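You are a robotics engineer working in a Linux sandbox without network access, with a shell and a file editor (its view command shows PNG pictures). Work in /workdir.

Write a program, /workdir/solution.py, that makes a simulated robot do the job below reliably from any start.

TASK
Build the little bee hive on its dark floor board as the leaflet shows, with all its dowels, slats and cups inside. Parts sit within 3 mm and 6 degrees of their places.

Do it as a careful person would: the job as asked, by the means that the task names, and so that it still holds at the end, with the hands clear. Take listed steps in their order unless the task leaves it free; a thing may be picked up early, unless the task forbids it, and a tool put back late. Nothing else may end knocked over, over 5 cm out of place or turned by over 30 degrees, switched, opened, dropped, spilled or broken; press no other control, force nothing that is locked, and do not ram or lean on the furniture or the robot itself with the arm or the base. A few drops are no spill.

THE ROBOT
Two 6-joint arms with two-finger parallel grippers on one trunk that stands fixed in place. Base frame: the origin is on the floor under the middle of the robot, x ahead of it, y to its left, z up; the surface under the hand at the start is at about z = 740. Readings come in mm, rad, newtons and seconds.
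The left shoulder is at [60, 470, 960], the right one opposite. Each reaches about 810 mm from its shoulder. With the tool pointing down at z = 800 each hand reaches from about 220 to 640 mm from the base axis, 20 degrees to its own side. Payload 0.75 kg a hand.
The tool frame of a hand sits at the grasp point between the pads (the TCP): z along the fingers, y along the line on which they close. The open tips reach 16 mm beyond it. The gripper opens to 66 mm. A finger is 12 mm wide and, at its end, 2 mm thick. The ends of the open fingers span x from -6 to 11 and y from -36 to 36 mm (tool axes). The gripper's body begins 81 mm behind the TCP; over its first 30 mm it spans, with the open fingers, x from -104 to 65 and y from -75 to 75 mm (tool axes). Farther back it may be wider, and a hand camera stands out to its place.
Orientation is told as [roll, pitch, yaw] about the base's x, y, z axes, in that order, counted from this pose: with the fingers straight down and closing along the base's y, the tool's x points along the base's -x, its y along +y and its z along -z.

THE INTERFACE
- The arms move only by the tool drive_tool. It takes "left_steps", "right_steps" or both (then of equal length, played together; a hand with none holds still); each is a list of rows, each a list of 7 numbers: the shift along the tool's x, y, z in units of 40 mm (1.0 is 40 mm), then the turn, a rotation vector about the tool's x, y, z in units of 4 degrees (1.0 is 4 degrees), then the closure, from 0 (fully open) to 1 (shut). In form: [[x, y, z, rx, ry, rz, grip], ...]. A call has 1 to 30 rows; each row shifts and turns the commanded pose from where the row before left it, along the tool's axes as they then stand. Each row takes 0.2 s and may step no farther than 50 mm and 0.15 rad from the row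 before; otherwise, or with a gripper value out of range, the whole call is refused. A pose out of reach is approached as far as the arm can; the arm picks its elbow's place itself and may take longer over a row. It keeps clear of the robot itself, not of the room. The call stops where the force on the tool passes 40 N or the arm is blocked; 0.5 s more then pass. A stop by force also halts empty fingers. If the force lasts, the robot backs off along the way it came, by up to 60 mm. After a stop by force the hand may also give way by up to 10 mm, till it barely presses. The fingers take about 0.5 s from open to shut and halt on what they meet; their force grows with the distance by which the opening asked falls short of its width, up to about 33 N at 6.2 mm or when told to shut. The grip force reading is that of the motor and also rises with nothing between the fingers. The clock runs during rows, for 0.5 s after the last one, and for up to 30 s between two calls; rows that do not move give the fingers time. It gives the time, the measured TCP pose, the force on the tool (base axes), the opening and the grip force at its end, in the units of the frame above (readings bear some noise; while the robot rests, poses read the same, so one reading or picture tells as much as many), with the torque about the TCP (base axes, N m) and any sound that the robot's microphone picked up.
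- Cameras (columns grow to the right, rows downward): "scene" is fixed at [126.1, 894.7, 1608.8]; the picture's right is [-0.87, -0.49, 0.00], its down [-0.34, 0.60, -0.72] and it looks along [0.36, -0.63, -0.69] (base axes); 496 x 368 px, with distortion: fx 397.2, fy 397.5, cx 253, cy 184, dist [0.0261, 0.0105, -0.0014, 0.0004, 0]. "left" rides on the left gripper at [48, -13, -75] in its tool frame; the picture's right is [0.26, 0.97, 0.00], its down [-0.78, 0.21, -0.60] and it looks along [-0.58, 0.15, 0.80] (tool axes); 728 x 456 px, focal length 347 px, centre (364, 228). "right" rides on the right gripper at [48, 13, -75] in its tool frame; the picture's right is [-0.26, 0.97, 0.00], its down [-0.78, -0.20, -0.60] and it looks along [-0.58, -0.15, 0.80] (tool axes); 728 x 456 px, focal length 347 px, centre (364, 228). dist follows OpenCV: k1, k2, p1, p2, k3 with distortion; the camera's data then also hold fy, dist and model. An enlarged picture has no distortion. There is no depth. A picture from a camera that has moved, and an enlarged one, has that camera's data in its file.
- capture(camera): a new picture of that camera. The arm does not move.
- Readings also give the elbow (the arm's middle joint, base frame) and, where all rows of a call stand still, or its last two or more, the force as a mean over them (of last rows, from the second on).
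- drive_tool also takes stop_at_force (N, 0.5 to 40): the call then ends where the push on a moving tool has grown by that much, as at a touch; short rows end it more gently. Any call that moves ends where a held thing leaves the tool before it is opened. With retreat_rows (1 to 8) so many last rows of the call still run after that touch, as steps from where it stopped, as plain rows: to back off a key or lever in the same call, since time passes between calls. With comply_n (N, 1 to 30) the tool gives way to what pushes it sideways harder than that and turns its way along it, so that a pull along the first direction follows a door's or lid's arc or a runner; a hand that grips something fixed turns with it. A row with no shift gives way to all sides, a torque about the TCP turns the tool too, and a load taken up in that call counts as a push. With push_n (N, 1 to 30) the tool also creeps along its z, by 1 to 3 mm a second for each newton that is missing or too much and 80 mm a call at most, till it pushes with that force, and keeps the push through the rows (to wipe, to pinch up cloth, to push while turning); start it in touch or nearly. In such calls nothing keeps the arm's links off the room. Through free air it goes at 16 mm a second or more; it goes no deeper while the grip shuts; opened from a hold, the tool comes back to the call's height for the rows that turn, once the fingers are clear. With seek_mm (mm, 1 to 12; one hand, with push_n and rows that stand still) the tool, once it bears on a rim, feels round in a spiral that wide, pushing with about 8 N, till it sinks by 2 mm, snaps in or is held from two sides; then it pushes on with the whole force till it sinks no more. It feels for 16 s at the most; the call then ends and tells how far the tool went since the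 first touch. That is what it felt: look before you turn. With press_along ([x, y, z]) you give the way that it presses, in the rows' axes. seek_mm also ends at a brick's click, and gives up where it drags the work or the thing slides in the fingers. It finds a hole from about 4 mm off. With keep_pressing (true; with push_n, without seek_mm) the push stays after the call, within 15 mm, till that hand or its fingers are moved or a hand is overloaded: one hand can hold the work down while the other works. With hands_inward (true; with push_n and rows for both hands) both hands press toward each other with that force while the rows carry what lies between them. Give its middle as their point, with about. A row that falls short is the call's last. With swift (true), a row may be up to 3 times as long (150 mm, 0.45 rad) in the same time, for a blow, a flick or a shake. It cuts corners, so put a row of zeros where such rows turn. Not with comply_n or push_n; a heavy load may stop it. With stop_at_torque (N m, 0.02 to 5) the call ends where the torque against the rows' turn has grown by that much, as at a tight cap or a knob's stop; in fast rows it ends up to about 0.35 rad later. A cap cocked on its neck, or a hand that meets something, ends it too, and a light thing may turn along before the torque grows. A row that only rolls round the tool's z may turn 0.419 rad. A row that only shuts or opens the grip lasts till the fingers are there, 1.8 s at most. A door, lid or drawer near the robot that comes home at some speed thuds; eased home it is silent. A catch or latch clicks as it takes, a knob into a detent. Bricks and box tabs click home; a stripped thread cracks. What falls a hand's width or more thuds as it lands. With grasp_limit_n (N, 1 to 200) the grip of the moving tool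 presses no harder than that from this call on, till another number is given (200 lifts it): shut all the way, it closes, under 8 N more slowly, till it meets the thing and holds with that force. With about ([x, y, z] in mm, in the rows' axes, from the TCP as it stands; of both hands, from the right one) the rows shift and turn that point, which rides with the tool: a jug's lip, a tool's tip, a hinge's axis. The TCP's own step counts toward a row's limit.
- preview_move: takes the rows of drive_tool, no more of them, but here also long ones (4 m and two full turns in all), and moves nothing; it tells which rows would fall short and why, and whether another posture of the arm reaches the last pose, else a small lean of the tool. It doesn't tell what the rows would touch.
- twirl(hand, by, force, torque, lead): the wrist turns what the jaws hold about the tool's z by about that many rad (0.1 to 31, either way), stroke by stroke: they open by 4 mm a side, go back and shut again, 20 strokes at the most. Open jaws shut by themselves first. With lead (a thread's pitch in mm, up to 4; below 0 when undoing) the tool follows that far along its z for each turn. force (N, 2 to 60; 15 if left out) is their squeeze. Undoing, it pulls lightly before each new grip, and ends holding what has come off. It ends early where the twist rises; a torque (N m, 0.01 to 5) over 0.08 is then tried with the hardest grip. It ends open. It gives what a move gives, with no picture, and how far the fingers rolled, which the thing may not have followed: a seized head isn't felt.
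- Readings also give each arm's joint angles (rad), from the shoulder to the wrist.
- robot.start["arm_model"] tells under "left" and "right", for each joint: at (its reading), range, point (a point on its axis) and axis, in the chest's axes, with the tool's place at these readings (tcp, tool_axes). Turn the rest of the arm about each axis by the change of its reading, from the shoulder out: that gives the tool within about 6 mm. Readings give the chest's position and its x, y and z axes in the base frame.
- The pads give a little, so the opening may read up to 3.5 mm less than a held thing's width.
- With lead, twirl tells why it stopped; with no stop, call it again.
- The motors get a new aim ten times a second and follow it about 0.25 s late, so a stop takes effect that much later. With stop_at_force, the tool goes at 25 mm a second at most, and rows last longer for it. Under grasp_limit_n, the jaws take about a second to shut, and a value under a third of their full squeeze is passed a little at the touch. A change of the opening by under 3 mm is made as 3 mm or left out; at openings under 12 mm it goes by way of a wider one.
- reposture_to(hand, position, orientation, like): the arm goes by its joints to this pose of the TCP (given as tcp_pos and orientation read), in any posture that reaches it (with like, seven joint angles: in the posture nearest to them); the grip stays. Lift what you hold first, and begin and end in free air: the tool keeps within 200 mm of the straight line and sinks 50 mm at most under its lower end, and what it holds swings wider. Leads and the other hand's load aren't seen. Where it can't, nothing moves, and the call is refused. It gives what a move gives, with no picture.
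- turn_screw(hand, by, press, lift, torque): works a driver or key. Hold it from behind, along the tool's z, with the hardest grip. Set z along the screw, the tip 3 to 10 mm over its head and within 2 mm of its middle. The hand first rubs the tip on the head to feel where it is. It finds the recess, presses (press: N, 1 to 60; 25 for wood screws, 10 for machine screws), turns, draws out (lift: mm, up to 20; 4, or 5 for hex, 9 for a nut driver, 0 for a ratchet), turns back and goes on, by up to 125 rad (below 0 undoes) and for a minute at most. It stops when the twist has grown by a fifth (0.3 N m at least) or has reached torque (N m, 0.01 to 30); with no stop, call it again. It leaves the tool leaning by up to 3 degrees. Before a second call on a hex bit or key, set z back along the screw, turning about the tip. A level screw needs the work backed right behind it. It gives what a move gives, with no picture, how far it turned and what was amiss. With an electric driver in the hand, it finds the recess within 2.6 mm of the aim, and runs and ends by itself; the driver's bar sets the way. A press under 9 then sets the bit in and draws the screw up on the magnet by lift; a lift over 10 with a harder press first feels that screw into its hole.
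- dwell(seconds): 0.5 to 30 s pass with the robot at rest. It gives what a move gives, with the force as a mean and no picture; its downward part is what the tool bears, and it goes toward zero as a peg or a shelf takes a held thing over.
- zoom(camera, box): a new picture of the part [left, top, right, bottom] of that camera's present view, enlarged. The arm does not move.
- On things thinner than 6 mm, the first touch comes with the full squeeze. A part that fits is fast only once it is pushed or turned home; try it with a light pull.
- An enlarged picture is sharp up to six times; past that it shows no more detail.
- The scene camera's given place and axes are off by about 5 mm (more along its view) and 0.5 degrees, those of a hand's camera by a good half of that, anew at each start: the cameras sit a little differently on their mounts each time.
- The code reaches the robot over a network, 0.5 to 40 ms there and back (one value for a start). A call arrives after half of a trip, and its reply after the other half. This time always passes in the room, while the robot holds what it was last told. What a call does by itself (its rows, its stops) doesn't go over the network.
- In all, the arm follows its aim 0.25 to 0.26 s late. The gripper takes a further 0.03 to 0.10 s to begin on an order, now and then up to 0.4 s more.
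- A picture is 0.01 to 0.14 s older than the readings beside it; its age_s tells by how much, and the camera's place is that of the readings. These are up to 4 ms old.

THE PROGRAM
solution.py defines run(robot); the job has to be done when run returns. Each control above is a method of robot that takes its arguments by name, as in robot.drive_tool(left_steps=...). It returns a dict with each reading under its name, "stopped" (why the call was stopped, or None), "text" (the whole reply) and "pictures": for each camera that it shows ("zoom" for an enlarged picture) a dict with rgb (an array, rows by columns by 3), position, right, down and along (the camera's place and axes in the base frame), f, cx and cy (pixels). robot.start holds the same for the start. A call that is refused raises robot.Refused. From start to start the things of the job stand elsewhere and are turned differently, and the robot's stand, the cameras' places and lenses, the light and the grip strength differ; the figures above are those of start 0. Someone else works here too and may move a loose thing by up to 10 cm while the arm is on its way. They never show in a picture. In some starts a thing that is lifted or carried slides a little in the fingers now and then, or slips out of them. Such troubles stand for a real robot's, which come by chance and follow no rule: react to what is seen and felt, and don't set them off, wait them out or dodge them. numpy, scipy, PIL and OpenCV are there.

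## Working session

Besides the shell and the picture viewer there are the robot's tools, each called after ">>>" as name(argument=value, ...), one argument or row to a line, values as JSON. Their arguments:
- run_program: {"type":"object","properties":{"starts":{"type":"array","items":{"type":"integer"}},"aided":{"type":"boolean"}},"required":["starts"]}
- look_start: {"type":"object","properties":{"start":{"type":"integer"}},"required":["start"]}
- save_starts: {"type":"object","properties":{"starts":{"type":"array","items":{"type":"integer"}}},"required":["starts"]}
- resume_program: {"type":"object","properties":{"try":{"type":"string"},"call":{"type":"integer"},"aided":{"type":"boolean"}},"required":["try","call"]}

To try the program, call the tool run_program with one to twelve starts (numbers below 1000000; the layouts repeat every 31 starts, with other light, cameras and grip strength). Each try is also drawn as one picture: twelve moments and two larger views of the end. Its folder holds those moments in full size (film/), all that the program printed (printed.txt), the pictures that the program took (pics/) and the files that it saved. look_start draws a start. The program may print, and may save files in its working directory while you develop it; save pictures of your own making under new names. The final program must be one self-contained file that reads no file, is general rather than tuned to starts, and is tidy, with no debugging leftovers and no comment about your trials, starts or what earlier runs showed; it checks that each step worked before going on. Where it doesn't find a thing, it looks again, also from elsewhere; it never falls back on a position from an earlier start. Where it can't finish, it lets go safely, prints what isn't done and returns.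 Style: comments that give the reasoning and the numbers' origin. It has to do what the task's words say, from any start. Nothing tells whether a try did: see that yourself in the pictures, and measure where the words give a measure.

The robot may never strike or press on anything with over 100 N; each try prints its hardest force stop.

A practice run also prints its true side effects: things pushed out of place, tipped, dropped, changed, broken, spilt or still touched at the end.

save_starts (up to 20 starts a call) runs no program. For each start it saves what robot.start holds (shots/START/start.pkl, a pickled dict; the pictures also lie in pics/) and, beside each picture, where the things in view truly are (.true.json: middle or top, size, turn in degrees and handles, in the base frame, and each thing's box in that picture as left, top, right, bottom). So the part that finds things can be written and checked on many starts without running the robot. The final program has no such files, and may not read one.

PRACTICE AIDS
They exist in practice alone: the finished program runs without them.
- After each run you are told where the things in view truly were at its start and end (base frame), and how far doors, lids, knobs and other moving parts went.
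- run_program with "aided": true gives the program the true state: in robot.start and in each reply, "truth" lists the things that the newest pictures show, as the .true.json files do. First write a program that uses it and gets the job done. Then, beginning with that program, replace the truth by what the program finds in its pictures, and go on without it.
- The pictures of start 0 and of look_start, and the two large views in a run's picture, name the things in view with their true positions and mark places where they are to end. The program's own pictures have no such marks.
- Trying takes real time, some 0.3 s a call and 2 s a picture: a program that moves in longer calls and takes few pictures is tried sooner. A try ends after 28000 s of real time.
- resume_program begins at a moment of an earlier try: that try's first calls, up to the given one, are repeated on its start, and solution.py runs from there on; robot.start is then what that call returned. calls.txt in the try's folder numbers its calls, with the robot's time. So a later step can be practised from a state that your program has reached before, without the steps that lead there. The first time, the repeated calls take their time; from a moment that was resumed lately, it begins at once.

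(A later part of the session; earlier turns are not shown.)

```bash
cd /workdir; cat src/d_vision.py src/e_hunt.py src/g_bench.py
```

```text
# ---------------------------------------------------------------------------------------------
# Seeing: the edges of the parts' shapes are fitted to the edges in pictures
# ---------------------------------------------------------------------------------------------

class View:
    """A picture without distortion.  Points are given in its camera's axes: right, down, along."""

    def __init__(self, picture, arm):
        self.rgb, self.f, self.arm, self.camera, self.q = picture["rgb"], picture["f"], arm, arm.camera, arm.q
        self.centre = np.array([picture["cx"], picture["cy"]]) - 0.5
        self.size = np.array(self.rgb.shape[1::-1])
        self.smooth = cv2.GaussianBlur(self.rgb.astype(np.float32), (0, 0), 0.8)
        self.robot = np.zeros(self.rgb.shape[:2], np.uint8)     # where the robot is in the way

    @property
    def T(self):
        """Where the camera was."""
        return self.arm.tool_at(self.q) @ self.camera.local

    def project(self, points):
        depth = np.maximum(points[..., 2], 1e-3)
        return points[..., :2] * (self.f / depth)[..., None] + self.centre, depth

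    def onto(self, uv, z):
        """Where the rays through pixels meet the level z, in the base frame."""
        T, xy = self.T, (np.asarray(uv, float) - self.centre) / self.f
        ray = np.concatenate([xy, np.ones(xy.shape[:-1] + (1,))], -1) @ T[:3, :3].T
        return T[:3, 3] + ray * ((z - T[2, 3]) / np.minimum(ray[..., 2], -1e-3))[..., None]

    def free(self, uv, border=3):
        """Which pixels lie in the picture and not behind the robot."""
        inside = ((uv > border) & (uv < self.size - 1 - border)).all(-1)
        ij = np.clip(uv, 0, self.size - 1).astype(int)
        return inside & (self.robot[ij[..., 1], ij[..., 0]] == 0)

    def colours(self, uv):
        flat = uv.reshape(-1, uv.shape[-2], 2).astype(np.float32)
        found = cv2.remap(self.smooth, flat, None, cv2.INTER_LINEAR, borderMode=cv2.BORDER_REPLICATE)
        return found.reshape(uv.shape[:-1] + (3,))

    def paint_robot(self, points, margin):
        """Marks the convex hull of these points, grown by so many pixels, as robot."""
        uv, depth = self.project(points)
        uv = uv[depth > 5]
        if len(uv) > 2:
            hull = cv2.convexHull(np.clip(uv, -2e4, 2e4).astype(np.int32))
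            cv2.fillConvexPoly(self.robot, hull, 1)
            cv2.polylines(self.robot, [hull], True, 1, int(np.clip(2 * margin, 1, 200)))


def contrast(a, b):
    """How much two colours differ, and how bright they are.  A change of hue counts more than one
    of brightness alone, which wood grain and shadows make too."""
    mean = (a + b) / 2 + 20
    step = b - a
    size2 = (mean * mean).sum(-1)
    bright2 = (step * mean).sum(-1) ** 2 / size2
    return np.sqrt(bright2 + 6 * np.maximum((step * step).sum(-1) - bright2, 0)), np.sqrt(size2)


class Edges:
    """The points of a part's edges that a view should show, some pixels apart.

    poses tells where this part and those that may hide it are, in the camera's axes.
    """

    def __init__(self, view, part, poses, step):
        self.view, self.part, T = view, part, poses[part]
        local, tangent, marks, small = part.shape.edges(inv(T)[:3, 3])
        points, tangent = apply(T, local), tangent @ T[:3, :3].T
        uv, depth = view.project(points)
        way = view.project(points + 0.1 * tangent)[0] - uv
        length = norm(way, axis=1) + 1e-9
        # Small features are sampled twice as closely as long edges.
        run = np.cumsum(np.minimum(10 * length * np.where(small, 2, 1) / step, 1))
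        keep = (np.diff(np.floor(run), prepend=0) > 0) & view.free(uv) & (depth > 20)
        keep = np.flatnonzero(keep & (length > 0.015 * view.f / depth))     # not seen end on
        for other, T in poses.items():
            if len(keep):
                back = inv(T)
                keep = keep[~other.shape.hides(apply(back, points[keep]), back[:3, 3])]
        self.local, self.uv, self.marks = local[keep], uv[keep], marks[keep]
        self.way = way[keep] / length[keep, None]
        self.normal = self.way[:, ::-1] * [1, -1]
        self.noise = np.hypot(0.6, 0.15 * view.f / depth[keep])     # blur, and 0.15 mm of rounding

    def search(self, reach):
        """Finds the four clearest steps of colour within reach pixels across each point."""
        offsets = np.arange(-reach - 4, reach + 5, dtype=float)
        across = self.uv[:, None] + offsets[:, None] * self.normal[:, None]
        profile = sum(self.view.colours(across + k * self.way[:, None]) for k in (-1.5, 0, 1.5)) / 3
        step, level = contrast(profile[:, :-2], profile[:, 2:])
        # A true edge is a sharp peak; grain and shadows are broad slopes.
        sharp = (step[:, 3:-3] - 0.7 * np.minimum(step[:, :-6], step[:, 6:])) / level[:, 3:-3]
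        left, mid, right = step[:, 2:-4], step[:, 3:-3], step[:, 4:-2]
        peak = (mid >= left) & (mid > right) & self.view.free(across[:, 4:-4], 1)
        fine = offsets[4:-4] + 0.5 * (right - left) / np.maximum(2 * mid - left - right, 1e-6)
        self.strength = sharp ** 2 / (sharp ** 2 + 0.05 ** 2) * (sharp > 0)
        clear = np.where(peak, self.strength + 0.3 * np.minimum(sharp, 1), 0)
        best = np.argsort(-clear, axis=1)[:, :4]
        self.clear = np.take_along_axis(clear, best, 1)
        self.found = np.where(self.clear > 0, np.take_along_axis(fine, best, 1), 0)

    def offset(self, T):
        """How far across its edge each point has moved if the part stands at T."""
        return ((self.view.project(apply(T, self.local))[0] - self.uv) * self.normal).sum(-1)

    def slope(self, T):
        """The change of the offsets for a twist of the part in its own axes."""
        uv, depth = self.view.project(apply(T, self.local))
        along = -((uv - self.view.centre) * self.normal).sum(1)
        per_mm = np.c_[self.normal * self.view.f, along] / depth[:, None] @ T[:3, :3]
        return np.c_[per_mm, np.cross(self.local, per_mm)]

    def hits(self):
        """For each point, from 0 to 1, how clearly an edge lies right there."""
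        near = np.exp(-0.5 * (self.found / (1.6 * self.noise[:, None])) ** 2)
        return (np.minimum(self.clear, 1) * near).max(1)


class Fit:
    """Finds the errors of the belief that put the parts' edges on those in a view.

    It works on z, the parts' twists against the camera in units of their joint uncertainty.
    The parts in others only hide things.  The belief changes only with accept().
    """

    SHAPE_DOUBT = spread(0.15, 0.1)     # what no picture gets beyond, however many edges it shows

    def __init__(self, view, parts, others=(), guesses=3000):
        self.view, self.parts, self.belief = view, list(parts), view.camera.belief
        self.others = [p for p in others if p not in self.parts]
        view.arm.suppose(view.q)
        A = np.vstack([self.belief.jacobian(p, view.camera, p.T) for p in self.parts])
        own = np.diag(np.tile(self.SHAPE_DOUBT ** 2, len(self.parts)))
        self.L = np.linalg.cholesky(A @ self.belief.P @ A.T + own)
        self.G, self.own = self.belief.P @ A.T @ inv(self.L).T, own @ inv(self.L).T
        self.z, self.H = np.zeros(len(A)), np.eye(len(A))
        self.look(14)
        if self.edges:
            wide = guesses and max(map(self.doubt, self.edges)) > 2.5
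            if wide:
                self.guess(guesses)
            self.refine(0.4 if wide else 1.0)
            self.refine(0.15)
            self.look(6)
        for e in self.edges:
            e.search(3)

    def poses(self, others=()):
        step = self.G @ self.z
        back = inv(self.view.camera.pose(step))
        poses = {p: back @ p.pose(step) for p in [*self.parts, *others]}
        for p, x in zip(self.parts, (self.own @ self.z).reshape(-1, 6)):
            poses[p] = poses[p] @ twist(x)
        return poses

    def look(self, step):
        self.seen = self.poses(self.others)
        self.edges = [e for e in (Edges(self.view, p, self.seen, step) for p in self.parts) if len(e.uv)]

    def jacobian(self, e, T):
        k = 6 * self.parts.index(e.part)
        return e.slope(T) @ self.L[k:k + 6]

    def doubt(self, e):
        """How many pixels the edges may be off before the fit."""
        return np.percentile(norm(self.jacobian(e, self.seen[e.part]), axis=1), 80)

    def refine(self, scale):
        self.look(6)
        widths = [np.clip(scale * self.doubt(e), 1.5, 12) for e in self.edges]
        for e, width in zip(self.edges, widths):
            e.search(int(2.5 * width + 1))
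        for cooling in (1, 1, 0.7, 0.5, 0.35, 0.2, 0.1, 0):
            self.H, g, poses = np.eye(len(self.z)), -self.z, self.poses()
            for e, width in zip(self.edges, widths):
                miss = e.found - e.offset(poses[e.part])[:, None]
                trust = e.clear * np.exp(-0.5 * (miss / np.hypot(cooling * width, 1.3 * e.noise)[:, None]) ** 2)
                trust /= trust.sum(1, keepdims=True) + 0.25
                J = self.jacobian(e, poses[e.part])
                worth = 0.25 / e.noise ** 2         # neighbouring points err alike: four count as one
                self.H += J.T @ (J * (worth * trust.sum(1))[:, None])
                g = g + J.T @ (worth * (trust * miss).sum(1))
            self.z = self.z + np.linalg.solve(self.H, g)

    def guess(self, count):
        """Starts from the best of many random poses, since edges may be mistaken for others."""
        reach = int(np.clip(3 * max(map(self.doubt, self.edges)), 6, 90))
        J = np.vstack([self.jacobian(e, self.seen[e.part]) for e in self.edges]).astype(np.float32)
        for e in self.edges:
            e.search(reach)
        strength = np.vstack([e.strength for e in self.edges]).astype(np.float32)
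        rng, rows = np.random.default_rng(0), np.arange(len(J))
        z = rng.normal(0, 1.2, (count, len(self.z)))
        shown = np.linalg.svd(J, full_matrices=False)
        shown = shown[2][shown[1] > 0.5 * np.sqrt(len(J))]      # the ways that move edges by 0.5 px
        for blur, jitter in ((reach / 12, 0.4), (reach / 20, 0.2), (reach / 40, 0.08), (0, 0)):
            blur, z = max(blur, 0.8), z @ shown.T @ shown
            soft = cv2.GaussianBlur(cv2.dilate(strength, np.ones((1, 1 + 2 * int(blur / 2)))), (0, 1), blur)
            soft -= soft.mean(1, keepdims=True)
            column = np.clip(z.astype(np.float32) @ J.T + reach + 0.5, 0, 2 * reach).astype(int)
            score = soft[rows, column].sum(1) - 0.0013 * len(J) * (z ** 2).sum(1)
            best = z[np.argsort(-score)[:count // 40]]
            z = np.repeat(best, 20, axis=0)
            z = np.vstack([best, z + rng.normal(0, jitter, z.shape)])
        self.z = best[0]

    def quality(self, part=None, marks=False):
        """The share of expected edge points that were found, and how many were expected."""
        hits = [e.hits()[e.marks] if marks else e.hits() for e in self.edges if part in (None, e.part)]
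        hits = np.concatenate(hits or [[]])
        return hits.sum() / max(len(hits), 1), len(hits)

    def accept(self):
        self.belief.correct(self.G @ self.z, self.G @ (np.eye(len(self.z)) - inv(self.H)) @ self.G.T)


# ---------------------------------------------------------------------------------------------
# Finding: colours tell roughly where a part is, and its edges must then bear that out
# ---------------------------------------------------------------------------------------------

def tint(rgb):
    red, green, blue = np.moveaxis(np.log(rgb + 3), -1, 0)
    return np.stack([red - green, blue - green, (red + green + blue) / 3], -1)


class Palette:
    """Tells how much places in a view look like a paint.  The known parts hide what is behind them."""

    def __init__(self, view, known, rng):
        self.view, self.back = view, inv(view.T)
        self.tops = np.zeros(view.robot.shape, np.uint16)       # the top of the known part in each pixel
        for piece in sorted(pieces_of(known), key=lambda piece: piece[:, 2].max()):
            uv, depth = view.project(apply(self.back, piece))
            if depth.min() > 20:
                cv2.fillConvexPoly(self.tops, cv2.convexHull(np.round(uv).astype(np.int32)), piece[:, 2].max() + 0.5)
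        self.pixels = rng.uniform(0, view.size - 1, (20000, 2))
        self.pixels = self.pixels[view.free(self.pixels)]
        # The table is the commonest warm grey; measuring against it takes out the camera's cast.
        tints, self.table = tint(self.at(view.smooth, self.pixels)), np.array([0.13, -0.18, 0])
        for width in (0.12, 0.06, 0.04):
            grey = norm((tints - self.table)[:, :2], axis=1) < width
            if grey.sum() > 50:
                self.table = np.r_[np.median(tints[grey, :2], 0), np.percentile(tints[grey, 2], 65)]

    def at(self, image, uv):
        ij = np.clip(uv + 0.5, 0, self.view.size - 1).astype(int)
        return image[ij[..., 1], ij[..., 0]]

    def likeness(self, paint, uv):
        mean, width = PAINTS[paint]
        rgb = self.at(self.view.smooth, uv)
        width = width * (1 + 1.5 * (rgb[:, [0, 2, 2]] > 250))       # a clipped colour tells less
        miss2 = (((tint(rgb) - self.table - mean) / width) ** 2).sum(-1)
        return 1 / (1 + (miss2 / 5) ** 2)

    def guesses(self, shape, stances, allowed, count, rng):
        """The best of many poses that put a point of the part's main colour on a pixel of it."""
        paint, points = shape.skin[0][:2]
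        uv = self.pixels[self.likeness(paint, self.pixels) > 0.5]
        uv = rng.permutation(np.repeat(uv, 12, axis=0))[:2500]
        T = turn(2, rng.uniform(0, 2 * np.pi, len(uv))) @ rng.choice(stances, len(uv))
        point = apply(T, rng.choice(points, len(uv))[:, None])[:, 0]
        T[:, :2, 3] += (self.view.onto(uv, point[:, 2]) - point)[:, :2]
        T = T[allowed(T)]
        return T[np.argsort(-self.score(shape, T))[:count]]

    def score(self, shape, T):
        """Up to about 1 for poses at which the colours fit, and 0 for those out of view."""
        C, total = self.back @ T, 0
        for paint, local, normal, weight in shape.skin:
            points, height = apply(C, local), T[:, 2, :3] @ local.T + T[:, 2, 3:]
            uv, depth = self.view.project(points)
            shown = self.view.free(uv) & (depth > 50) & (depth < 900) & (height > self.at(self.tops, uv))
            if normal:
                shown &= (points * (C[:, None, :3, :3] @ normal)).sum(-1) < -0.15 * depth
            like = np.zeros(shown.shape)
            like[shown] = self.likeness(paint, uv[shown]) - (0.3 if weight > 0 else 0)
            total = total + weight / 0.7 * like.mean(1)
        return total


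def candidates(shape, stances, palettes, allowed, count, rng):
    """Up to count poses, apart from one another, at which the colours fit best, with their scores."""
    def score(T):
        return np.where(allowed(T), sum(p.score(shape, T) for p in palettes), -1)

    T = np.concatenate([p.guesses(shape, stances, allowed, 100 + 400 // len(palettes), rng) for p in palettes])
    size = np.ptp(np.vstack(shape.pieces)[:, :2], axis=0)
    scores, found = score(T), []
    while len(found) < count and len(T) and scores.max() > 0.15:
        best = T[np.argmax(scores)]
        for step in (1, 0.6, 0.3, 0.15):
            x, y, yaw = step * rng.normal(0, 1, (3, 40)) * np.r_[0.06 * size + 2.5, 0.12][:, None]
            near = pose(p=best[:3, 3]) @ turn(2, yaw_of(best)) @ upright(x, y, 0, yaw - yaw_of(best)) @ pose(best[:3, :3])
            near[0] = best
            tried = score(near)
            best = near[np.argmax(tried)]
        found.append((tried.max(), best))
        keep = (np.abs(apply(inv(best), T[:, :3, 3])[:, :2]) > 0.3 * size + 12).any(1)
        keep[np.argmax(scores)] = False
        T, scores = T[keep], scores[keep]
    return sorted(found, key=lambda entry: -entry[0])

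# ---------------------------------------------------------------------------------------------
# The bench: both arms, and the things found on the table
# ---------------------------------------------------------------------------------------------

# What there is to find, big things first: they set the arms right and hide less than they show.
THINGS = dict(nest=1, brood=1, lid=1, honey=1, floor=1, tray=1, leaflet=1, slat=3, rest=1, plate=1, cup=2,
              bung=1, dowel=6)
# Quarter turns that look much the same, and that the marks have to tell apart.
LOOK_ALIKE = dict(nest=(0, 1, 2, 3), brood=(0, 1, 2, 3), honey=(0, 1, 2, 3), floor=(0, 1, 2, 3), lid=(0, 1),
                  tray=(0, 2), plate=(0, 2))
REST_H = 12.0


class Bench:
    def __init__(self, robot):
        self.robot, self.belief, self.parts = robot, Belief(), []
        self.arms = {hand: Arm(robot, self.belief, hand) for hand in SIDE}
        self.rng = np.random.default_rng(1)

    def all(self, kind):
        return [part for part in self.parts if part.kind == kind]

    def relief(self, without=()):
        return Relief(pieces_of(part for part in self.parts if part not in without))

    def evidence(self, part, views, most):
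        """Fits the part in the views that show most of it.  Gives the share of its edges that was
        found, and the number of marks found less those missed."""
        def shown(view):
            back = inv(view.T)
            return len(Edges(view, part, {p: back @ p.T for p in [part, *self.parts]}, 6).uv)

        counts = np.array([shown(view) for view in views])
        found, marks = np.zeros(2), 0.0
        for k in np.argsort(-counts)[:most]:
            if counts[k] >= max(10, 0.15 * counts.max()):
                fit = Fit(views[k], [part], self.parts, 6000)
                (share, n), (mark_share, mark_n) = fit.quality(), fit.quality(marks=True)
                found, marks = found + [share * n, n], marks + (mark_share - 0.5) * mark_n
                if share > 0.55:
                    fit.accept()
        return found[0] / max(found[1], 15), marks

    def confirm(self, kind, T, views, sigma, former):
        """Takes up a part near T if the edges bear it out.  In doubt it is turned as it was before."""
        before, best = self.belief.save(), None
        for quarter in LOOK_ALIKE.get(kind, (0,)):
            self.belief.restore(before)
            part = Part(self.belief, kind, None, T @ turn(2, quarter * np.pi / 2), spread(0, 0))
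            self.belief.loosen(part, sigma, pose(p=T[:3, 3]))
            share, marks = self.evidence(part, views, 4)
            marks += 0 if former is None else 10 * part.T[:3, 0] @ former[:3, 0]
            note("confirm", kind, quarter, T[:2, 3].round(), part.T[:2, 3].round(), round(share, 2), round(marks))
            if share > 0.5 and (best is None or marks > best[0]):
                best = marks, part, self.belief.save()
        self.belief.restore(best[2] if best else before)
        if best:
            self.parts.append(best[1])
            return best[1]

    def hunt(self, kind, views, wanted, stances=None, former=None):
        """Looks in these views for so many more parts of a kind; gives those that it found."""
        relief, shape, found = self.relief(), SHAPES[kind], []

        def allowed(T):
            reach = np.minimum(*(norm(T[:, :2, 3] - shoulder(hand)[:2, 3], axis=1) for hand in SIDE))
            return (reach < 900) & (T[:, 0, 3] > 150) & (relief.height(T[:, :3, 3], 5) < T[:, 2, 3] + 2)

        stances = stances or [shift(z=TABLE + REST_H * (kind == "slat"))]
        palettes = [Palette(view, self.parts, self.rng) for view in views]
        if kind == "rest":
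            slats = np.array([slat.T for slat in self.all("slat")])
            guesses = [(1, upright(*slats[:, :2, 3].mean(0), TABLE, yaw_of(slats[0])))]
        elif views[0].arm.aligned:
            guesses = candidates(shape, stances, palettes, allowed, 2 * wanted + 2, self.rng)
        else:       # as yet the views don't agree with one another: each makes its own guess
            guesses = sorted((guess for p in palettes for guess in candidates(shape, stances, [p], allowed, 1, self.rng)),
                             key=lambda guess: -guess[0])[:4]
        size = np.ptp(shape.cloud[:, :2], axis=0).mean()
        off = 2 + size / 20 + 15 * (not views[0].arm.aligned)
        for score, T in guesses:
            if len(found) < wanted and (kind == "rest" or score > 0.25 + 0.04 * len(views) * views[0].arm.aligned and allowed(T[None])[0]):
                note("score", round(score, 1))
                part = self.confirm(kind, T, views, spread([off, off, 0.1], [0.1, 0.1, 2 if kind == 'rest' else 6]), former)
                if part:
                    found.append(part)
                    relief = self.relief()
        return found

    def align(self, views):
        """Sets the arms right by the big parts, in all these views."""
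        big = [part for part in self.parts if len(part.shape.points) > 800]
        for view in views if big else ():
            fit = Fit(view, big, self.parts, 6000)
            share, n = fit.quality()
            if share > 0.65 and n > 60:
                fit.accept()

    def find_area(self, views):
        """The table is known to be there between the things on it and up to its front edge, which is
        the nearest line along which all views show a strong change of colour."""
        corners = np.vstack(pieces_of(self.parts))[:, :2]
        front, ys = corners[:, 0].min(), np.percentile(corners[:, 1], (2, 98))
        lines = grid(front - 200, front + 10, -250, 450, TABLE, TABLE, 5).reshape(141, -1, 3)
        change, seen = 0, 1
        for view in views:
            uv, depth = view.project(apply(inv(view.T), lines))
            shown, colours = view.free(uv) & (depth > 50), view.colours(uv)
            step, level = contrast(colours[:, :-4], colours[:, 4:])
            shown = shown[:, :-4] & shown[:, 4:]
            change, seen = change + (np.minimum(step / level, 0.4) * shown).sum(0), seen + shown.sum(0)
        edge = min(lines[0, 1:-3, 0][change / seen > 0.7 * max(change / seen)].max(), front)
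        note("edge", edge, front)
        self.area = ConvexHull(np.vstack([corners, [(edge, y) for y in ys]])).equations
```

```bash
cd /workdir; cat src/h_plan.py src/i_skills.py
```

```text
# ---------------------------------------------------------------------------------------------
# Planning: which hand takes a part how, where it sets it down on the way, and the arm's route
# ---------------------------------------------------------------------------------------------

def filled(corners, pitch):
    """Points about pitch apart throughout the convex hull of the corners, the corners among them."""
    s = np.linspace(0, 1, 25)[:, None, None, None]
    points = np.vstack([corners, (s * corners + (1 - s) * corners[:, None]).reshape(-1, 3)])
    return np.vstack([corners, points[np.unique(np.round(points / pitch), axis=0, return_index=True)[1]]])


def shell(corners, pitch):
    """Points on the faces of a block."""
    points = grid(*np.c_[corners.min(0), corners.max(0)].ravel(), pitch)
    return points[((points == corners.min(0)) | (points == corners.max(0))).any(1)]


FINGER_CLOUD = np.vstack([filled(FINGER[0], 6), filled(FINGER[1], 16)])
BODY_CLOUD = np.vstack([shell(corners, 20) for corners in BODY])


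def finger_cloud(gap):
    return np.vstack([(FINGER_CLOUD + [0, gap / 2, 0]) * [1, k, 1] for k in (-1, 1)])


def hand_cloud(arm):
    """Points all over the hand and under what it holds, in the tool frame."""
    held = [apply(arm.held.local, arm.held.shape.cloud)] if arm.held else []
    return np.vstack([finger_cloud(arm.gap), BODY_CLOUD, *held])


TILTS = rad([-20, -10, 0, 10, 20, 28, 35, 41, 46, 50, 54])


class Handling:
    """How a kind of part is taken.

    The fingers close level, across a width, at one of the places (x, y and the heading of the
    tool's tilt), and their lowest corner stays at the height low; the pads bear on the part inset
    mm from their tips.  The part looks the same in so many turns about its upright axis.
    """

    def __init__(self, kind, width, places, low, inset, turns, kg=0.0, squeeze=200):
        self.width, self.opening, self.kg, self.squeeze = width, width + 14, kg, squeeze
        self.turns, self.fingers = turn(2, np.arange(turns) * 2 * np.pi / turns), finger_cloud(self.opening)
        x, y, heading, cost, tilt = np.array([(*place, tilt) for place in places for tilt in TILTS]).T
        R = pointing(heading, tilt)
        G = pose(R, np.c_[x, y, 0 * x] - R @ [TIP_X, 0, TIP_Z - inset])
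        G[:, 2, 3] += low - apply(G, FINGER[0])[..., 2].min(1)
        alone = Relief([piece + [500, 0, TABLE] for piece in SHAPES[kind].pieces])
        fits = alone.headroom(shift(500, 0, TABLE) @ G, BODY_CLOUD, 4) > 4
        # Tilted a little, the camera gets the best look under the fingers.
        self.grasps, self.costs = G[fits], (cost + ((tilt - 0.25) / 0.6) ** 2)[fits]


def walls(at, quarters, costs=(0, 0, 0, 0), nearer=(0, 22)):
    """Places on walls this far from the middle, counted from the one at the back.  A place nearer
    to the hand than the wall's middle gains reach, but the weight then twists the pads."""
    return [(at * np.cos(a) - d * np.cos(heading), at * np.sin(a) - d * np.sin(heading), heading, costs[k] + d / 6)
            for k in quarters for a in [k * np.pi / 2] for heading in (a - np.pi / 2, a + np.pi / 2) for d in nearer]


MIDDLE, AROUND = [(0, 0, 0, 0)], 24
HANDLING = {kind: Handling(kind, *how) for kind, how in dict(
    nest=(20, walls(70, range(4), (1, 0, 1, 0)), NEST_H - 24, 14, 1, 0.3),      # notched walls hold less well
    brood=(20, walls(70, range(4)), BROOD_H - 24, 14, 1, 0.25),
    honey=(20, walls(70, range(4)), HONEY_H - 24, 14, 1, 0.3),
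    lid=(17, walls(50, (0,)), LID_TOP + 2.5, 8, 2, 0.26),
    plate=(5, walls(0, (0,), nearer=(0,)), 41, 4, 1),
    slat=(12, [(x, 0, 0, abs(x) / 40) for x in (0, -20, -35)], 2.5, 4, 2),
    dowel=(10, MIDDLE, 18, 5, AROUND),
    cup=(28, MIDDLE, 12, 6, AROUND, 0, 12),
    bung=(24, MIDDLE, 17, 5, AROUND)).items()}
RELAY_COST = 4.0


def awkwardness(arm, how, T, relief, lift):
    """For tool poses, how near they come to the arm's limits and to things; inf if too near."""
    near = norm(T[:, :3, 3] - HAND * T[:, :3, 2] - arm.base.T[:3, 3], axis=1) < 610
    room = np.full(len(T), -1.0)
    room[near] = np.minimum(*(slack(arm.joints_for(shift(z=z) @ T[near])) for z in (0, lift)))
    cost = np.where(room > 0.02, 3 * np.maximum(1 - room / 0.35, 0) ** 2, np.inf)
    for cloud, margin, least, penalty in ((how.fingers, 2, 0.5, np.inf), (BODY_CLOUD, 10, 5, np.inf),
                                          (how.fingers, 7, 0.5, 1.5), (BODY_CLOUD, 20, 18, 1.5)):
        left = np.flatnonzero(np.isfinite(cost))
        cost[left[relief.headroom(T[left], cloud, margin) < least]] += penalty
    return cost


class Stances:
    """What each hold (a hand and a grasp) costs with the part at each of some poses, at the best
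    of the turns that look the same."""

    def __init__(self, arms, how, poses, relief, lift=30, holds=True):
        self.poses = poses[:, None] @ how.turns
        costs = np.full((*self.poses.shape[:2], len(arms), len(how.grasps)), np.inf)
        for k, tried in enumerate(np.broadcast_to(holds, costs[0, 0].size).reshape(len(arms), -1)):
            T = self.poses[:, :, None] @ how.grasps[tried]
            cost = awkwardness(arms[k], how, T.reshape(-1, 4, 4), relief, lift)
            costs[:, :, k, tried] = cost.reshape(T.shape[:3]) + how.costs[tried]
        costs = costs.reshape(*self.poses.shape[:2], -1)
        self.turn, self.cost = costs.argmin(1), costs.min(1)

    def pose(self, place, hold):
        return self.poses[place, self.turn[place, hold]]


class Leg:
    """One pick and place: the hand, the tool's pose on the part, and the part's pose at the end."""

    def __init__(self, arm, grasp, end, final, cost):
        self.arm, self.grasp, self.end, self.final, self.cost = arm, grasp, end, final, cost


def free_spots(bench, part, relief):
    """Poses at which the part would stand free on the table, and a cost for those with little room."""
    how, corners = HANDLING[part.kind], np.vstack(part.shape.pieces)
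    size = np.ptp(corners[:, :2], axis=0).min()
    spots = grid(200, 750, -650, 750, TABLE, TABLE, 12 if size > 100 else 24)
    spots = spots[(spots[:, :2] @ bench.area[:, :2].T + bench.area[:, 2]).max(1) < -35]
    spots = spots[relief.height(spots, int(size / 2) + 8) == TABLE]
    yaws = yaw_of(bench.all("floor")[0].T) + np.arange(AROUND // len(how.turns)) * 2 * np.pi / AROUND
    T = (pose(p=spots)[:, None] @ turn(2, yaws)).reshape(-1, 4, 4)
    foot = grid(*np.c_[corners.min(0), corners.max(0)][:2].ravel(), 0, 0, 12)
    T = T[relief.headroom(T, foot, 10) >= 0]
    # Where few turns fit, a pose is rare and comes first; among the rest, chance thins them out.
    _, spot, fits = np.unique(T[:, :2, 3], axis=0, return_inverse=True, return_counts=True)
    T = T[np.argsort(fits[spot.ravel()] * bench.rng.random(len(T)))]
    return T, np.where(relief.headroom(T, foot, 22) >= 0, 0, 1.5)


def plan_leg(bench, part, goal, lift, relays=2, relief=None):
    """The first leg of the cheapest way to bring the part to the goal, or None."""
    arms, how, relief = list(bench.arms.values()), HANDLING[part.kind], relief or bench.relief([part])
    start = Stances(arms, how, part.T[None], relief)
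    end = Stances(arms, how, goal[None], relief, lift)
    to_go, via = end.cost[0], np.full(end.cost.shape[1], -1)
    for count in range(1, relays + 1):
        if (start.cost[0] + to_go).min() <= count * RELAY_COST + 3 * count - 2 + start.cost.min() + end.cost.min():
            break
        holds = np.isfinite(start.cost[0]) | np.isfinite(end.cost[0]) | (count > 1)
        spots, tight = (x[:300000 // len(how.turns) // holds.sum()] for x in free_spots(bench, part, relief))
        if len(spots):
            spots, to_go, via = Stances(arms, how, spots, relief, holds=holds), end.cost[0], 0 * via - 1
            for _ in range(count):
                onward = spots.cost + (RELAY_COST + tight + (spots.cost + to_go).min(1))[:, None]
                via = np.where(onward.min(0) < to_go, onward.argmin(0), via)
                to_go = np.minimum(onward.min(0), to_go)
    hold = np.argmin(start.cost[0] + to_go)
    cost = start.cost[0, hold] + to_go[hold]
    if np.isfinite(cost):
        # The grasp is told on the part as it is known, so the end is turned back by as much.
        spin = inv(part.T) @ start.pose(0, hold)
        there = end.pose(0, hold) if via[hold] < 0 else spots.pose(via[hold], hold)
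        return Leg(arms[hold // len(how.grasps)], spin @ how.grasps[hold % len(how.grasps)], there @ inv(spin),
                   via[hold] < 0, cost)


def route(arm, goal, relief):
    """Joint angles to pass on the way to the goal's: straight, or by way of poses farther up and in."""
    cloud = hand_cloud(arm)

    def retreats(q):
        T = arm.tool_at(q)
        out = (T[:3, 3] - arm.base.T[:3, 3]) * [1, 1, 0]
        moves = [up * UP - back * out / norm(out) for up in (30, 70, 120, 180, 250) for back in (0, 50, 120, 200)
                 if norm(out) - back > 230]
        found = arm.joints_for(pose(p=np.reshape(moves, (-1, 3))) @ T)
        return [q, *found[(slack(found) > 0) & (np.abs(found - q).max(1) < 1.3)]]

    def length(a, b):
        return norm((b - a) * [450, 450, 300, 150, 150, 100])

    def risk(a, b):
        """Grows with the way that is spent within 25 mm of something, or so low that a box that has
        been moved could be met, or with the part leaning; it is inf if the way touches something."""
        T = arm.tool_at(np.linspace(a, b, int(length(a, b) / 12) + 2))
        if relief.headroom(T[1:-1], cloud, 5).min(initial=9) < 1:
            return np.inf
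        lean = lean_of(T @ arm.held.local) - lean_of(T[[0, -1]] @ arm.held.local).max() if arm.held else 0
        low = TABLE + NEST_H + 10 - apply(T, cloud)[..., 2].min(1)
        return length(a, b) * np.mean(np.clip(25 - relief.headroom(T, cloud, 25), 0, 40) / 2 + np.clip(low, 0, 10) / 4
                                      + 8 * np.maximum(lean - 0.15, 0))

    firsts = [(length(arm.q, q) + risk(arm.q, q), q) for q in retreats(arm.q)]
    lasts = [(length(q, goal) + risk(q, goal), q) for q in retreats(goal)]
    best, way = np.inf, None
    for least, a, b in sorted(((c + d + length(a, b), a, b) for c, a in firsts for d, b in lasts), key=lambda w: w[0]):
        if least < best and (cost := least + risk(a, b)) < best:
            best, way = cost, [a, b, goal]
    if way is None:
        raise Trouble("there is no free way for the %s arm" % arm.hand)
    return way


def vantages(arm, part, at, distance, relief, others):
    """Tool poses from which the open hand's camera looks at a point, with their costs: how many mm
    of doubt a picture would leave of the part's place, and a little for the arm's way."""
    out = at - arm.base.T[:3, 3]
    heading, tilt, side, row = np.array(list(itertools.product(
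        np.arctan2(out[1], out[0]) + rad([-45, 0, 45]), rad(range(-25, 55, 15)), rad([-30, 0, 30]), (-0.45, -0.15)))).T
    R = rot(2, heading) @ rot(1, -tilt) @ rot(0, side) @ DOWN
    ahead = np.c_[0 * row, row, 1 + 0 * row] * (distance / np.hypot(1, row))[:, None]       # in the upper half
    T = pose(R, at - (R @ apply(arm.camera.local, ahead)[..., None])[..., 0])
    q = arm.joints_for(T)
    good = (slack(q) > 0.08) & (relief.headroom(T, np.vstack([finger_cloud(FULL_GAP), BODY_CLOUD]), 20) > 20)
    size = np.ptp(part.shape.points, axis=0).max() / 2

    def doubt(T):
        back = inv(T @ arm.camera.local)
        e = Edges(arm.open_view, part, {p: back @ p.T for p in [part, *others]}, 8)
        J = e.slope(back @ part.T) / e.noise[:, None]
        return np.sqrt(inv(J.T @ J / 4 + np.diag(spread(3, 3) ** -2)).diagonal() @ [1, 1, 4, size ** 2, size ** 2, 0])

    return [(doubt(T) + 0.1 * norm(q - arm.q), arm, T) for T, q in zip(T[good], q[good])]

# ---------------------------------------------------------------------------------------------
# Skills: look, travel, pick up and set down
# ---------------------------------------------------------------------------------------------

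PARKED = (-50, 240, 1080, 0)


class Worker(Bench):
    working = None          # the arm whose turn it is

    def travel(self, arm, T):
        goal = arm.joints_for(T)
        if slack(goal) < -0.01:
            raise Trouble("the %s arm can't reach there" % arm.hand)
        path = [arm.q]
        for q in route(arm, goal, self.relief([arm.held])):
            if np.abs(q - path[-1]).max() > 1e-6:
                path += list(arm.rows_between(path[-1], q, 30 if arm.held else 42))
        arm.fly(path[1:] or path)
        note("travel", arm.hand, len(path), deg6(between(T, arm.tool.T)))

    def take_turn(self, arm):
        """Only one arm works at a time; the other waits beside the table."""
        self.working = arm
        for other in self.arms.values():
            if other is not arm and norm(other.tool.T[:3, 3] - other.polar(*PARKED)[:3, 3]) > 80:
                self.travel(other, other.polar(*PARKED))

    def survey(self):
        views = {hand: [] for hand in SIDE}
        for arm in self.arms.values():
            self.travel(arm, arm.polar(-22, 240, 1070, -22))
            arm.find_mount()
        for hand, arm in self.arms.items():
            self.working = arm
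            for k, inward in enumerate((58, 32, 5, -22)):
                for radius, tilt in ((240, -22), (370, -8), (505, 5))[::(-1) ** k]:
                    self.travel(arm, arm.polar(inward, radius + 30 * (k == 0), 1070, tilt + 8 * (k == 0)))
                    views[hand].append(arm.picture())
            self.travel(arm, arm.polar(*PARKED))
        for hand, arm in self.arms.items():
            for kind in ("nest", "brood", "honey", "lid")[::-SIDE[hand]]:
                if not arm.aligned and not self.all(kind):
                    self.hunt(kind, views[hand], 1)
                    self.align(views[hand])
        views = sum(views.values(), [])
        for kind, count in THINGS.items():
            if count > len(self.all(kind)):
                self.hunt(kind, views, count - len(self.all(kind)))
            if kind == "floor":
                self.align(views)
        self.find_area(views)
        for arm in self.arms.values():
            arm.suppose(arm.q)
        for part in self.parts:
            self.belief.loosen(part, spread([0.7, 0.7, 0], [0, 0, 0.3]))

    def in_view(self, view):
        back, shown = inv(view.T), []
        for part in self.parts:
            uv, depth = view.project(apply(back @ part.T, part.shape.points[::7]))
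            if (((uv > 0) & (uv < view.size)).all(1) & (depth > 20) & (depth < 450)).any():
                shown.append(part)
        return shown

    def match(self, view, skip=()):
        """Corrects the belief by a view.  Gives, for each part that should show, the share of its
        edges that were found and their number.  Parts that don't fit have no say."""
        shown = self.in_view(view)
        parts, seen = [p for p in shown if p.kind != "leaflet" and p not in skip], {}
        while parts:
            fit = Fit(view, parts, shown)
            seen.update({part: fit.quality(part) for part in parts})
            good = [part for part in parts if seen[part][0] > 0.5 and seen[part][1] > 5]
            if all(seen[part][1] <= 5 for part in parts if part not in good):
                fit.accept()
                break
            parts = good
        picture_note(view, fit if parts else None, seen)
        return seen

    def look(self, arm, tag="", skip=()):
        """Takes a picture and matches it.  A part that plainly isn't there is noted as lost."""
        def hive_share(seen):
            shares, counts = np.array([(0.6, 10), *(seen[part] for part in seen if part.built)]).T
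            return shares @ counts / counts.sum()

        view, floor = arm.picture(), self.all("floor")[0]
        state_note(self, view, tag)
        before = self.belief.save()
        seen = self.match(view, skip)
        if hive_share(seen) < 0.55:         # the hive may have been pushed along
            after = self.belief.save()
            self.belief.restore(before)
            self.belief.loosen(floor, spread([6, 6, 0], [0, 0, 2.5]))
            again = self.match(view, skip)
            if hive_share(again) > 0.62:
                seen = again
            else:
                self.belief.restore(after)
        for part, (share, count) in seen.items():
            if part is not arm.held and not part.built and count > 25:
                part.lost = share < (0.55 if part.lost else 0.35)
        floor.lost = hive_share(seen) < 0.4 or floor.lost and hive_share(seen) < 0.65
        return view, seen

    def refit(self, view, part, sigma, about=None):
        """Allows that the part has moved by about sigma, and keeps that only if its edges bear it out."""
        before = self.belief.save()
        self.belief.loosen(part, sigma, about)
        fit = Fit(view, [part], self.in_view(view), 6000)
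        share, count = fit.quality()
        note("  refit", part.kind, "%.0f/%d" % (100 * share, count))
        if share > 0.55 and count > 10:
            fit.accept()
            return share
        self.belief.restore(before)
        return 0

    def look_in_hand(self, arm, tag, give):
        """Looks at the held part, which may have given by so many mm, and at what lies round it."""
        part, pads = arm.held, arm.tool.T @ shift(z=8)
        self.belief.loosen(part, give * spread([1, 0.1, 1], [0.3, 2, 0.3]), pads)
        before = part.local
        view, seen = self.look(arm, tag)
        if seen.get(part, (0,))[0] < 0.6 and not self.refit(view, part, spread([4, 0.3, 4], [1, 8, 1]), pads):
            raise Trouble("the %s isn't in the hand as it was taken" % part.kind)
        note("   slid", deg6(untwist(shift(z=-8) @ part.local @ inv(before) @ shift(z=8))))

    def rise(self, arm, clear=12):
        """Goes straight up till what the hand holds is clear of all that is near, or it could open."""
        cloud = np.vstack([hand_cloud(arm), *(finger_cloud(gap) for gap in (45, FULL_GAP) if not arm.held)])
        up = clear - self.relief([arm.held]).headroom(arm.tool.T[None], cloud, 5)[0]
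        if up > 0:
            arm.go(shift(z=up) @ arm.tool.T, 10)

    def go_to_see(self, part, at, distance, seen_from=()):
        """Takes a hand to where it sees the point best, and not from where it has been seen.  The
        hand at work is liked better than the one that is parked."""
        relief = self.relief()
        others = [p for p in self.parts if p is not part and norm(p.T[:3, 3] - at) < 250]
        eyes = np.reshape([view.T[:3, 3] for view in seen_from] + [[0, 0, 0]], (-1, 3))
        for arms in ([self.working], self.arms.values()):
            options = [option for arm in arms for option in vantages(arm, part, at, distance, relief, others)]
            if options:
                _, arm, T = min(options, key=lambda o: o[0] + 5 * np.exp(-(norm(eyes - o[2][:3, 3], axis=1).min() / 150) ** 2))
                self.take_turn(arm)
                self.rise(arm, 6)
                arm.set_grip(FULL_GAP)
                self.travel(arm, T)
                return arm
        raise Trouble("no hand can look at the %s" % part.kind)

    def search(self, part):
        """Finds a lost part anew.  The hive is known by its topmost big part."""
        group = [p for p in self.parts if p.built] if part.built else [part]
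        sign = max(group, key=lambda p: (len(p.shape.points) > 800, p.T[2, 3]))
        former, views = sign.T, []
        for offset in [(0, 0, 0), (0, 0, 0), *ring(130, 0, 5)]:
            try:
                arm = self.go_to_see(sign, former[:3, 3] + offset, 330, views)
            except Trouble:
                continue
            views.append(self.look(arm, "search")[0])
            if not part.lost:
                return
            if len(views) > 1:
                levels = [former[2, 3]] if part.built else [TABLE, TABLE + REST_H][:1 + (part.kind == "slat")]
                known, before = self.parts, self.belief.save()
                self.parts = [p for p in known if p not in group]
                found = [p.T for p in self.hunt(sign.kind, views, 1, [shift(z=z) for z in levels], former)]
                self.belief.restore(before)
                self.parts = known
                if found:
                    self.belief.put(part, None, found[0] @ inv(sign.T) @ part.T, spread([2, 2, 0.3], [0.2, 0.2, 1]))
                    part.lost = False
                    note("FOUND", part.kind, deg6(between(former, found[0])))
                    return
        raise Trouble("the %s can't be found" % part.kind)

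    def pick(self, part, leg):
        arm, how = leg.arm, HANDLING[part.kind]

        def tool(z=0):
            return shift(z=z) @ part.T @ leg.grasp

        self.take_turn(arm)
        arm.ask_gap(how.opening)
        clear = np.vstack(pieces_of([part]))[:, 2].max() + 6 - apply(tool(), FINGER[0])[:, 2].min()
        hovers = np.array([tool(clear + up) @ shift(z=-back) for up, back in ((15, 30), (30, 15), (30, 0), (15, 0), (0, 0))])
        self.travel(arm, hovers[np.argmax(np.minimum(slack(arm.joints_for(hovers)), 0.02))])
        view, seen = self.look(arm, "hover")
        part.lost = seen.get(part, (0,))[0] < 0.55 and not self.refit(view, part, spread([4, 4, 0.3], [0.3, 0.3, 4]))
        if any(p.lost for p in self.parts):
            raise Trouble("something isn't where it was")
        arm.go(tool(clear + 12), 20)
        for attempt in range(4):
            for _ in range(3):
                arm.approach(tool(clear))
                off = between(tool(clear), arm.tool.T)
                note(" near", deg6(off))
                if norm(off[:2]) < 2.5:
                    break
            arm.fly(arm.line(tool(clear), tool(), 7), onward=True)
            if attempt == 0:
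                self.look(arm, "down")
            off = between(tool(), arm.tool.T)
            note(" down", deg6(off), arm.force)
            if part.lost:
                raise Trouble("the %s isn't between the fingers" % part.kind)
            if norm(off[:2]) < 2.5 and abs(off[2]) < 2.2:
                break
            arm.go(tool(clear))
        else:
            raise Trouble("the fingers don't get down round the %s" % part.kind)
        off = untwist(inv(arm.tool.T) @ tool())
        arm.set_grip(0, grasp_limit_n=how.squeeze)
        note(" gap", arm.gap, deg6(between(tool(), arm.tool.T)))
        if abs(arm.gap - how.width + 1) > 3:
            part.lost = True
            raise Trouble("the fingers missed the %s" % part.kind)
        self.belief.put(part, arm.tool, twist(off * [1, 0, 1, 0, 1, 0]) @ inv(leg.grasp), spread(0, 0))
        self.belief.loosen(part, spread([0.5, 0.3, 0.7], [0.6, 0.5, 0.6]), arm.tool.T @ shift(z=8))
        arm.held, arm.load = part, how.kg
        arm.go(shift(z=30) @ arm.tool.T, 10)
        self.look_in_hand(arm, "lifted", 0.8)

    def let_go(self, arm, parent):
        """Eases the arm where it stands, so that it doesn't spring when the fingers open."""
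        part = arm.held
        self.belief.attach(part, parent)
        arm.held, arm.way = None, 0 * arm.way
        arm.follow([arm.q])
        arm.set_grip(HANDLING[part.kind].opening)
        self.rise(arm)

    def set_down(self, arm, end):
        """Stands the held part on the table."""
        part = arm.held

        def tool(z):
            return shift(z=z) @ end @ inv(part.local)

        self.travel(arm, tool(25))
        self.look_in_hand(arm, "over", 0.4)
        arm.approach(tool(4))
        arm.follow(arm.line(tool(4), tool(0), 2), 3, onward=True)
        note(" set", deg6(between(end, part.T)), arm.force)
        self.let_go(arm, None)
        self.belief.put(part, None, upright(*part.T[:2, 3], TABLE, yaw_of(part.T)), spread([1.5, 1.5, 0.2], [0.1, 0.1, 1]))
```

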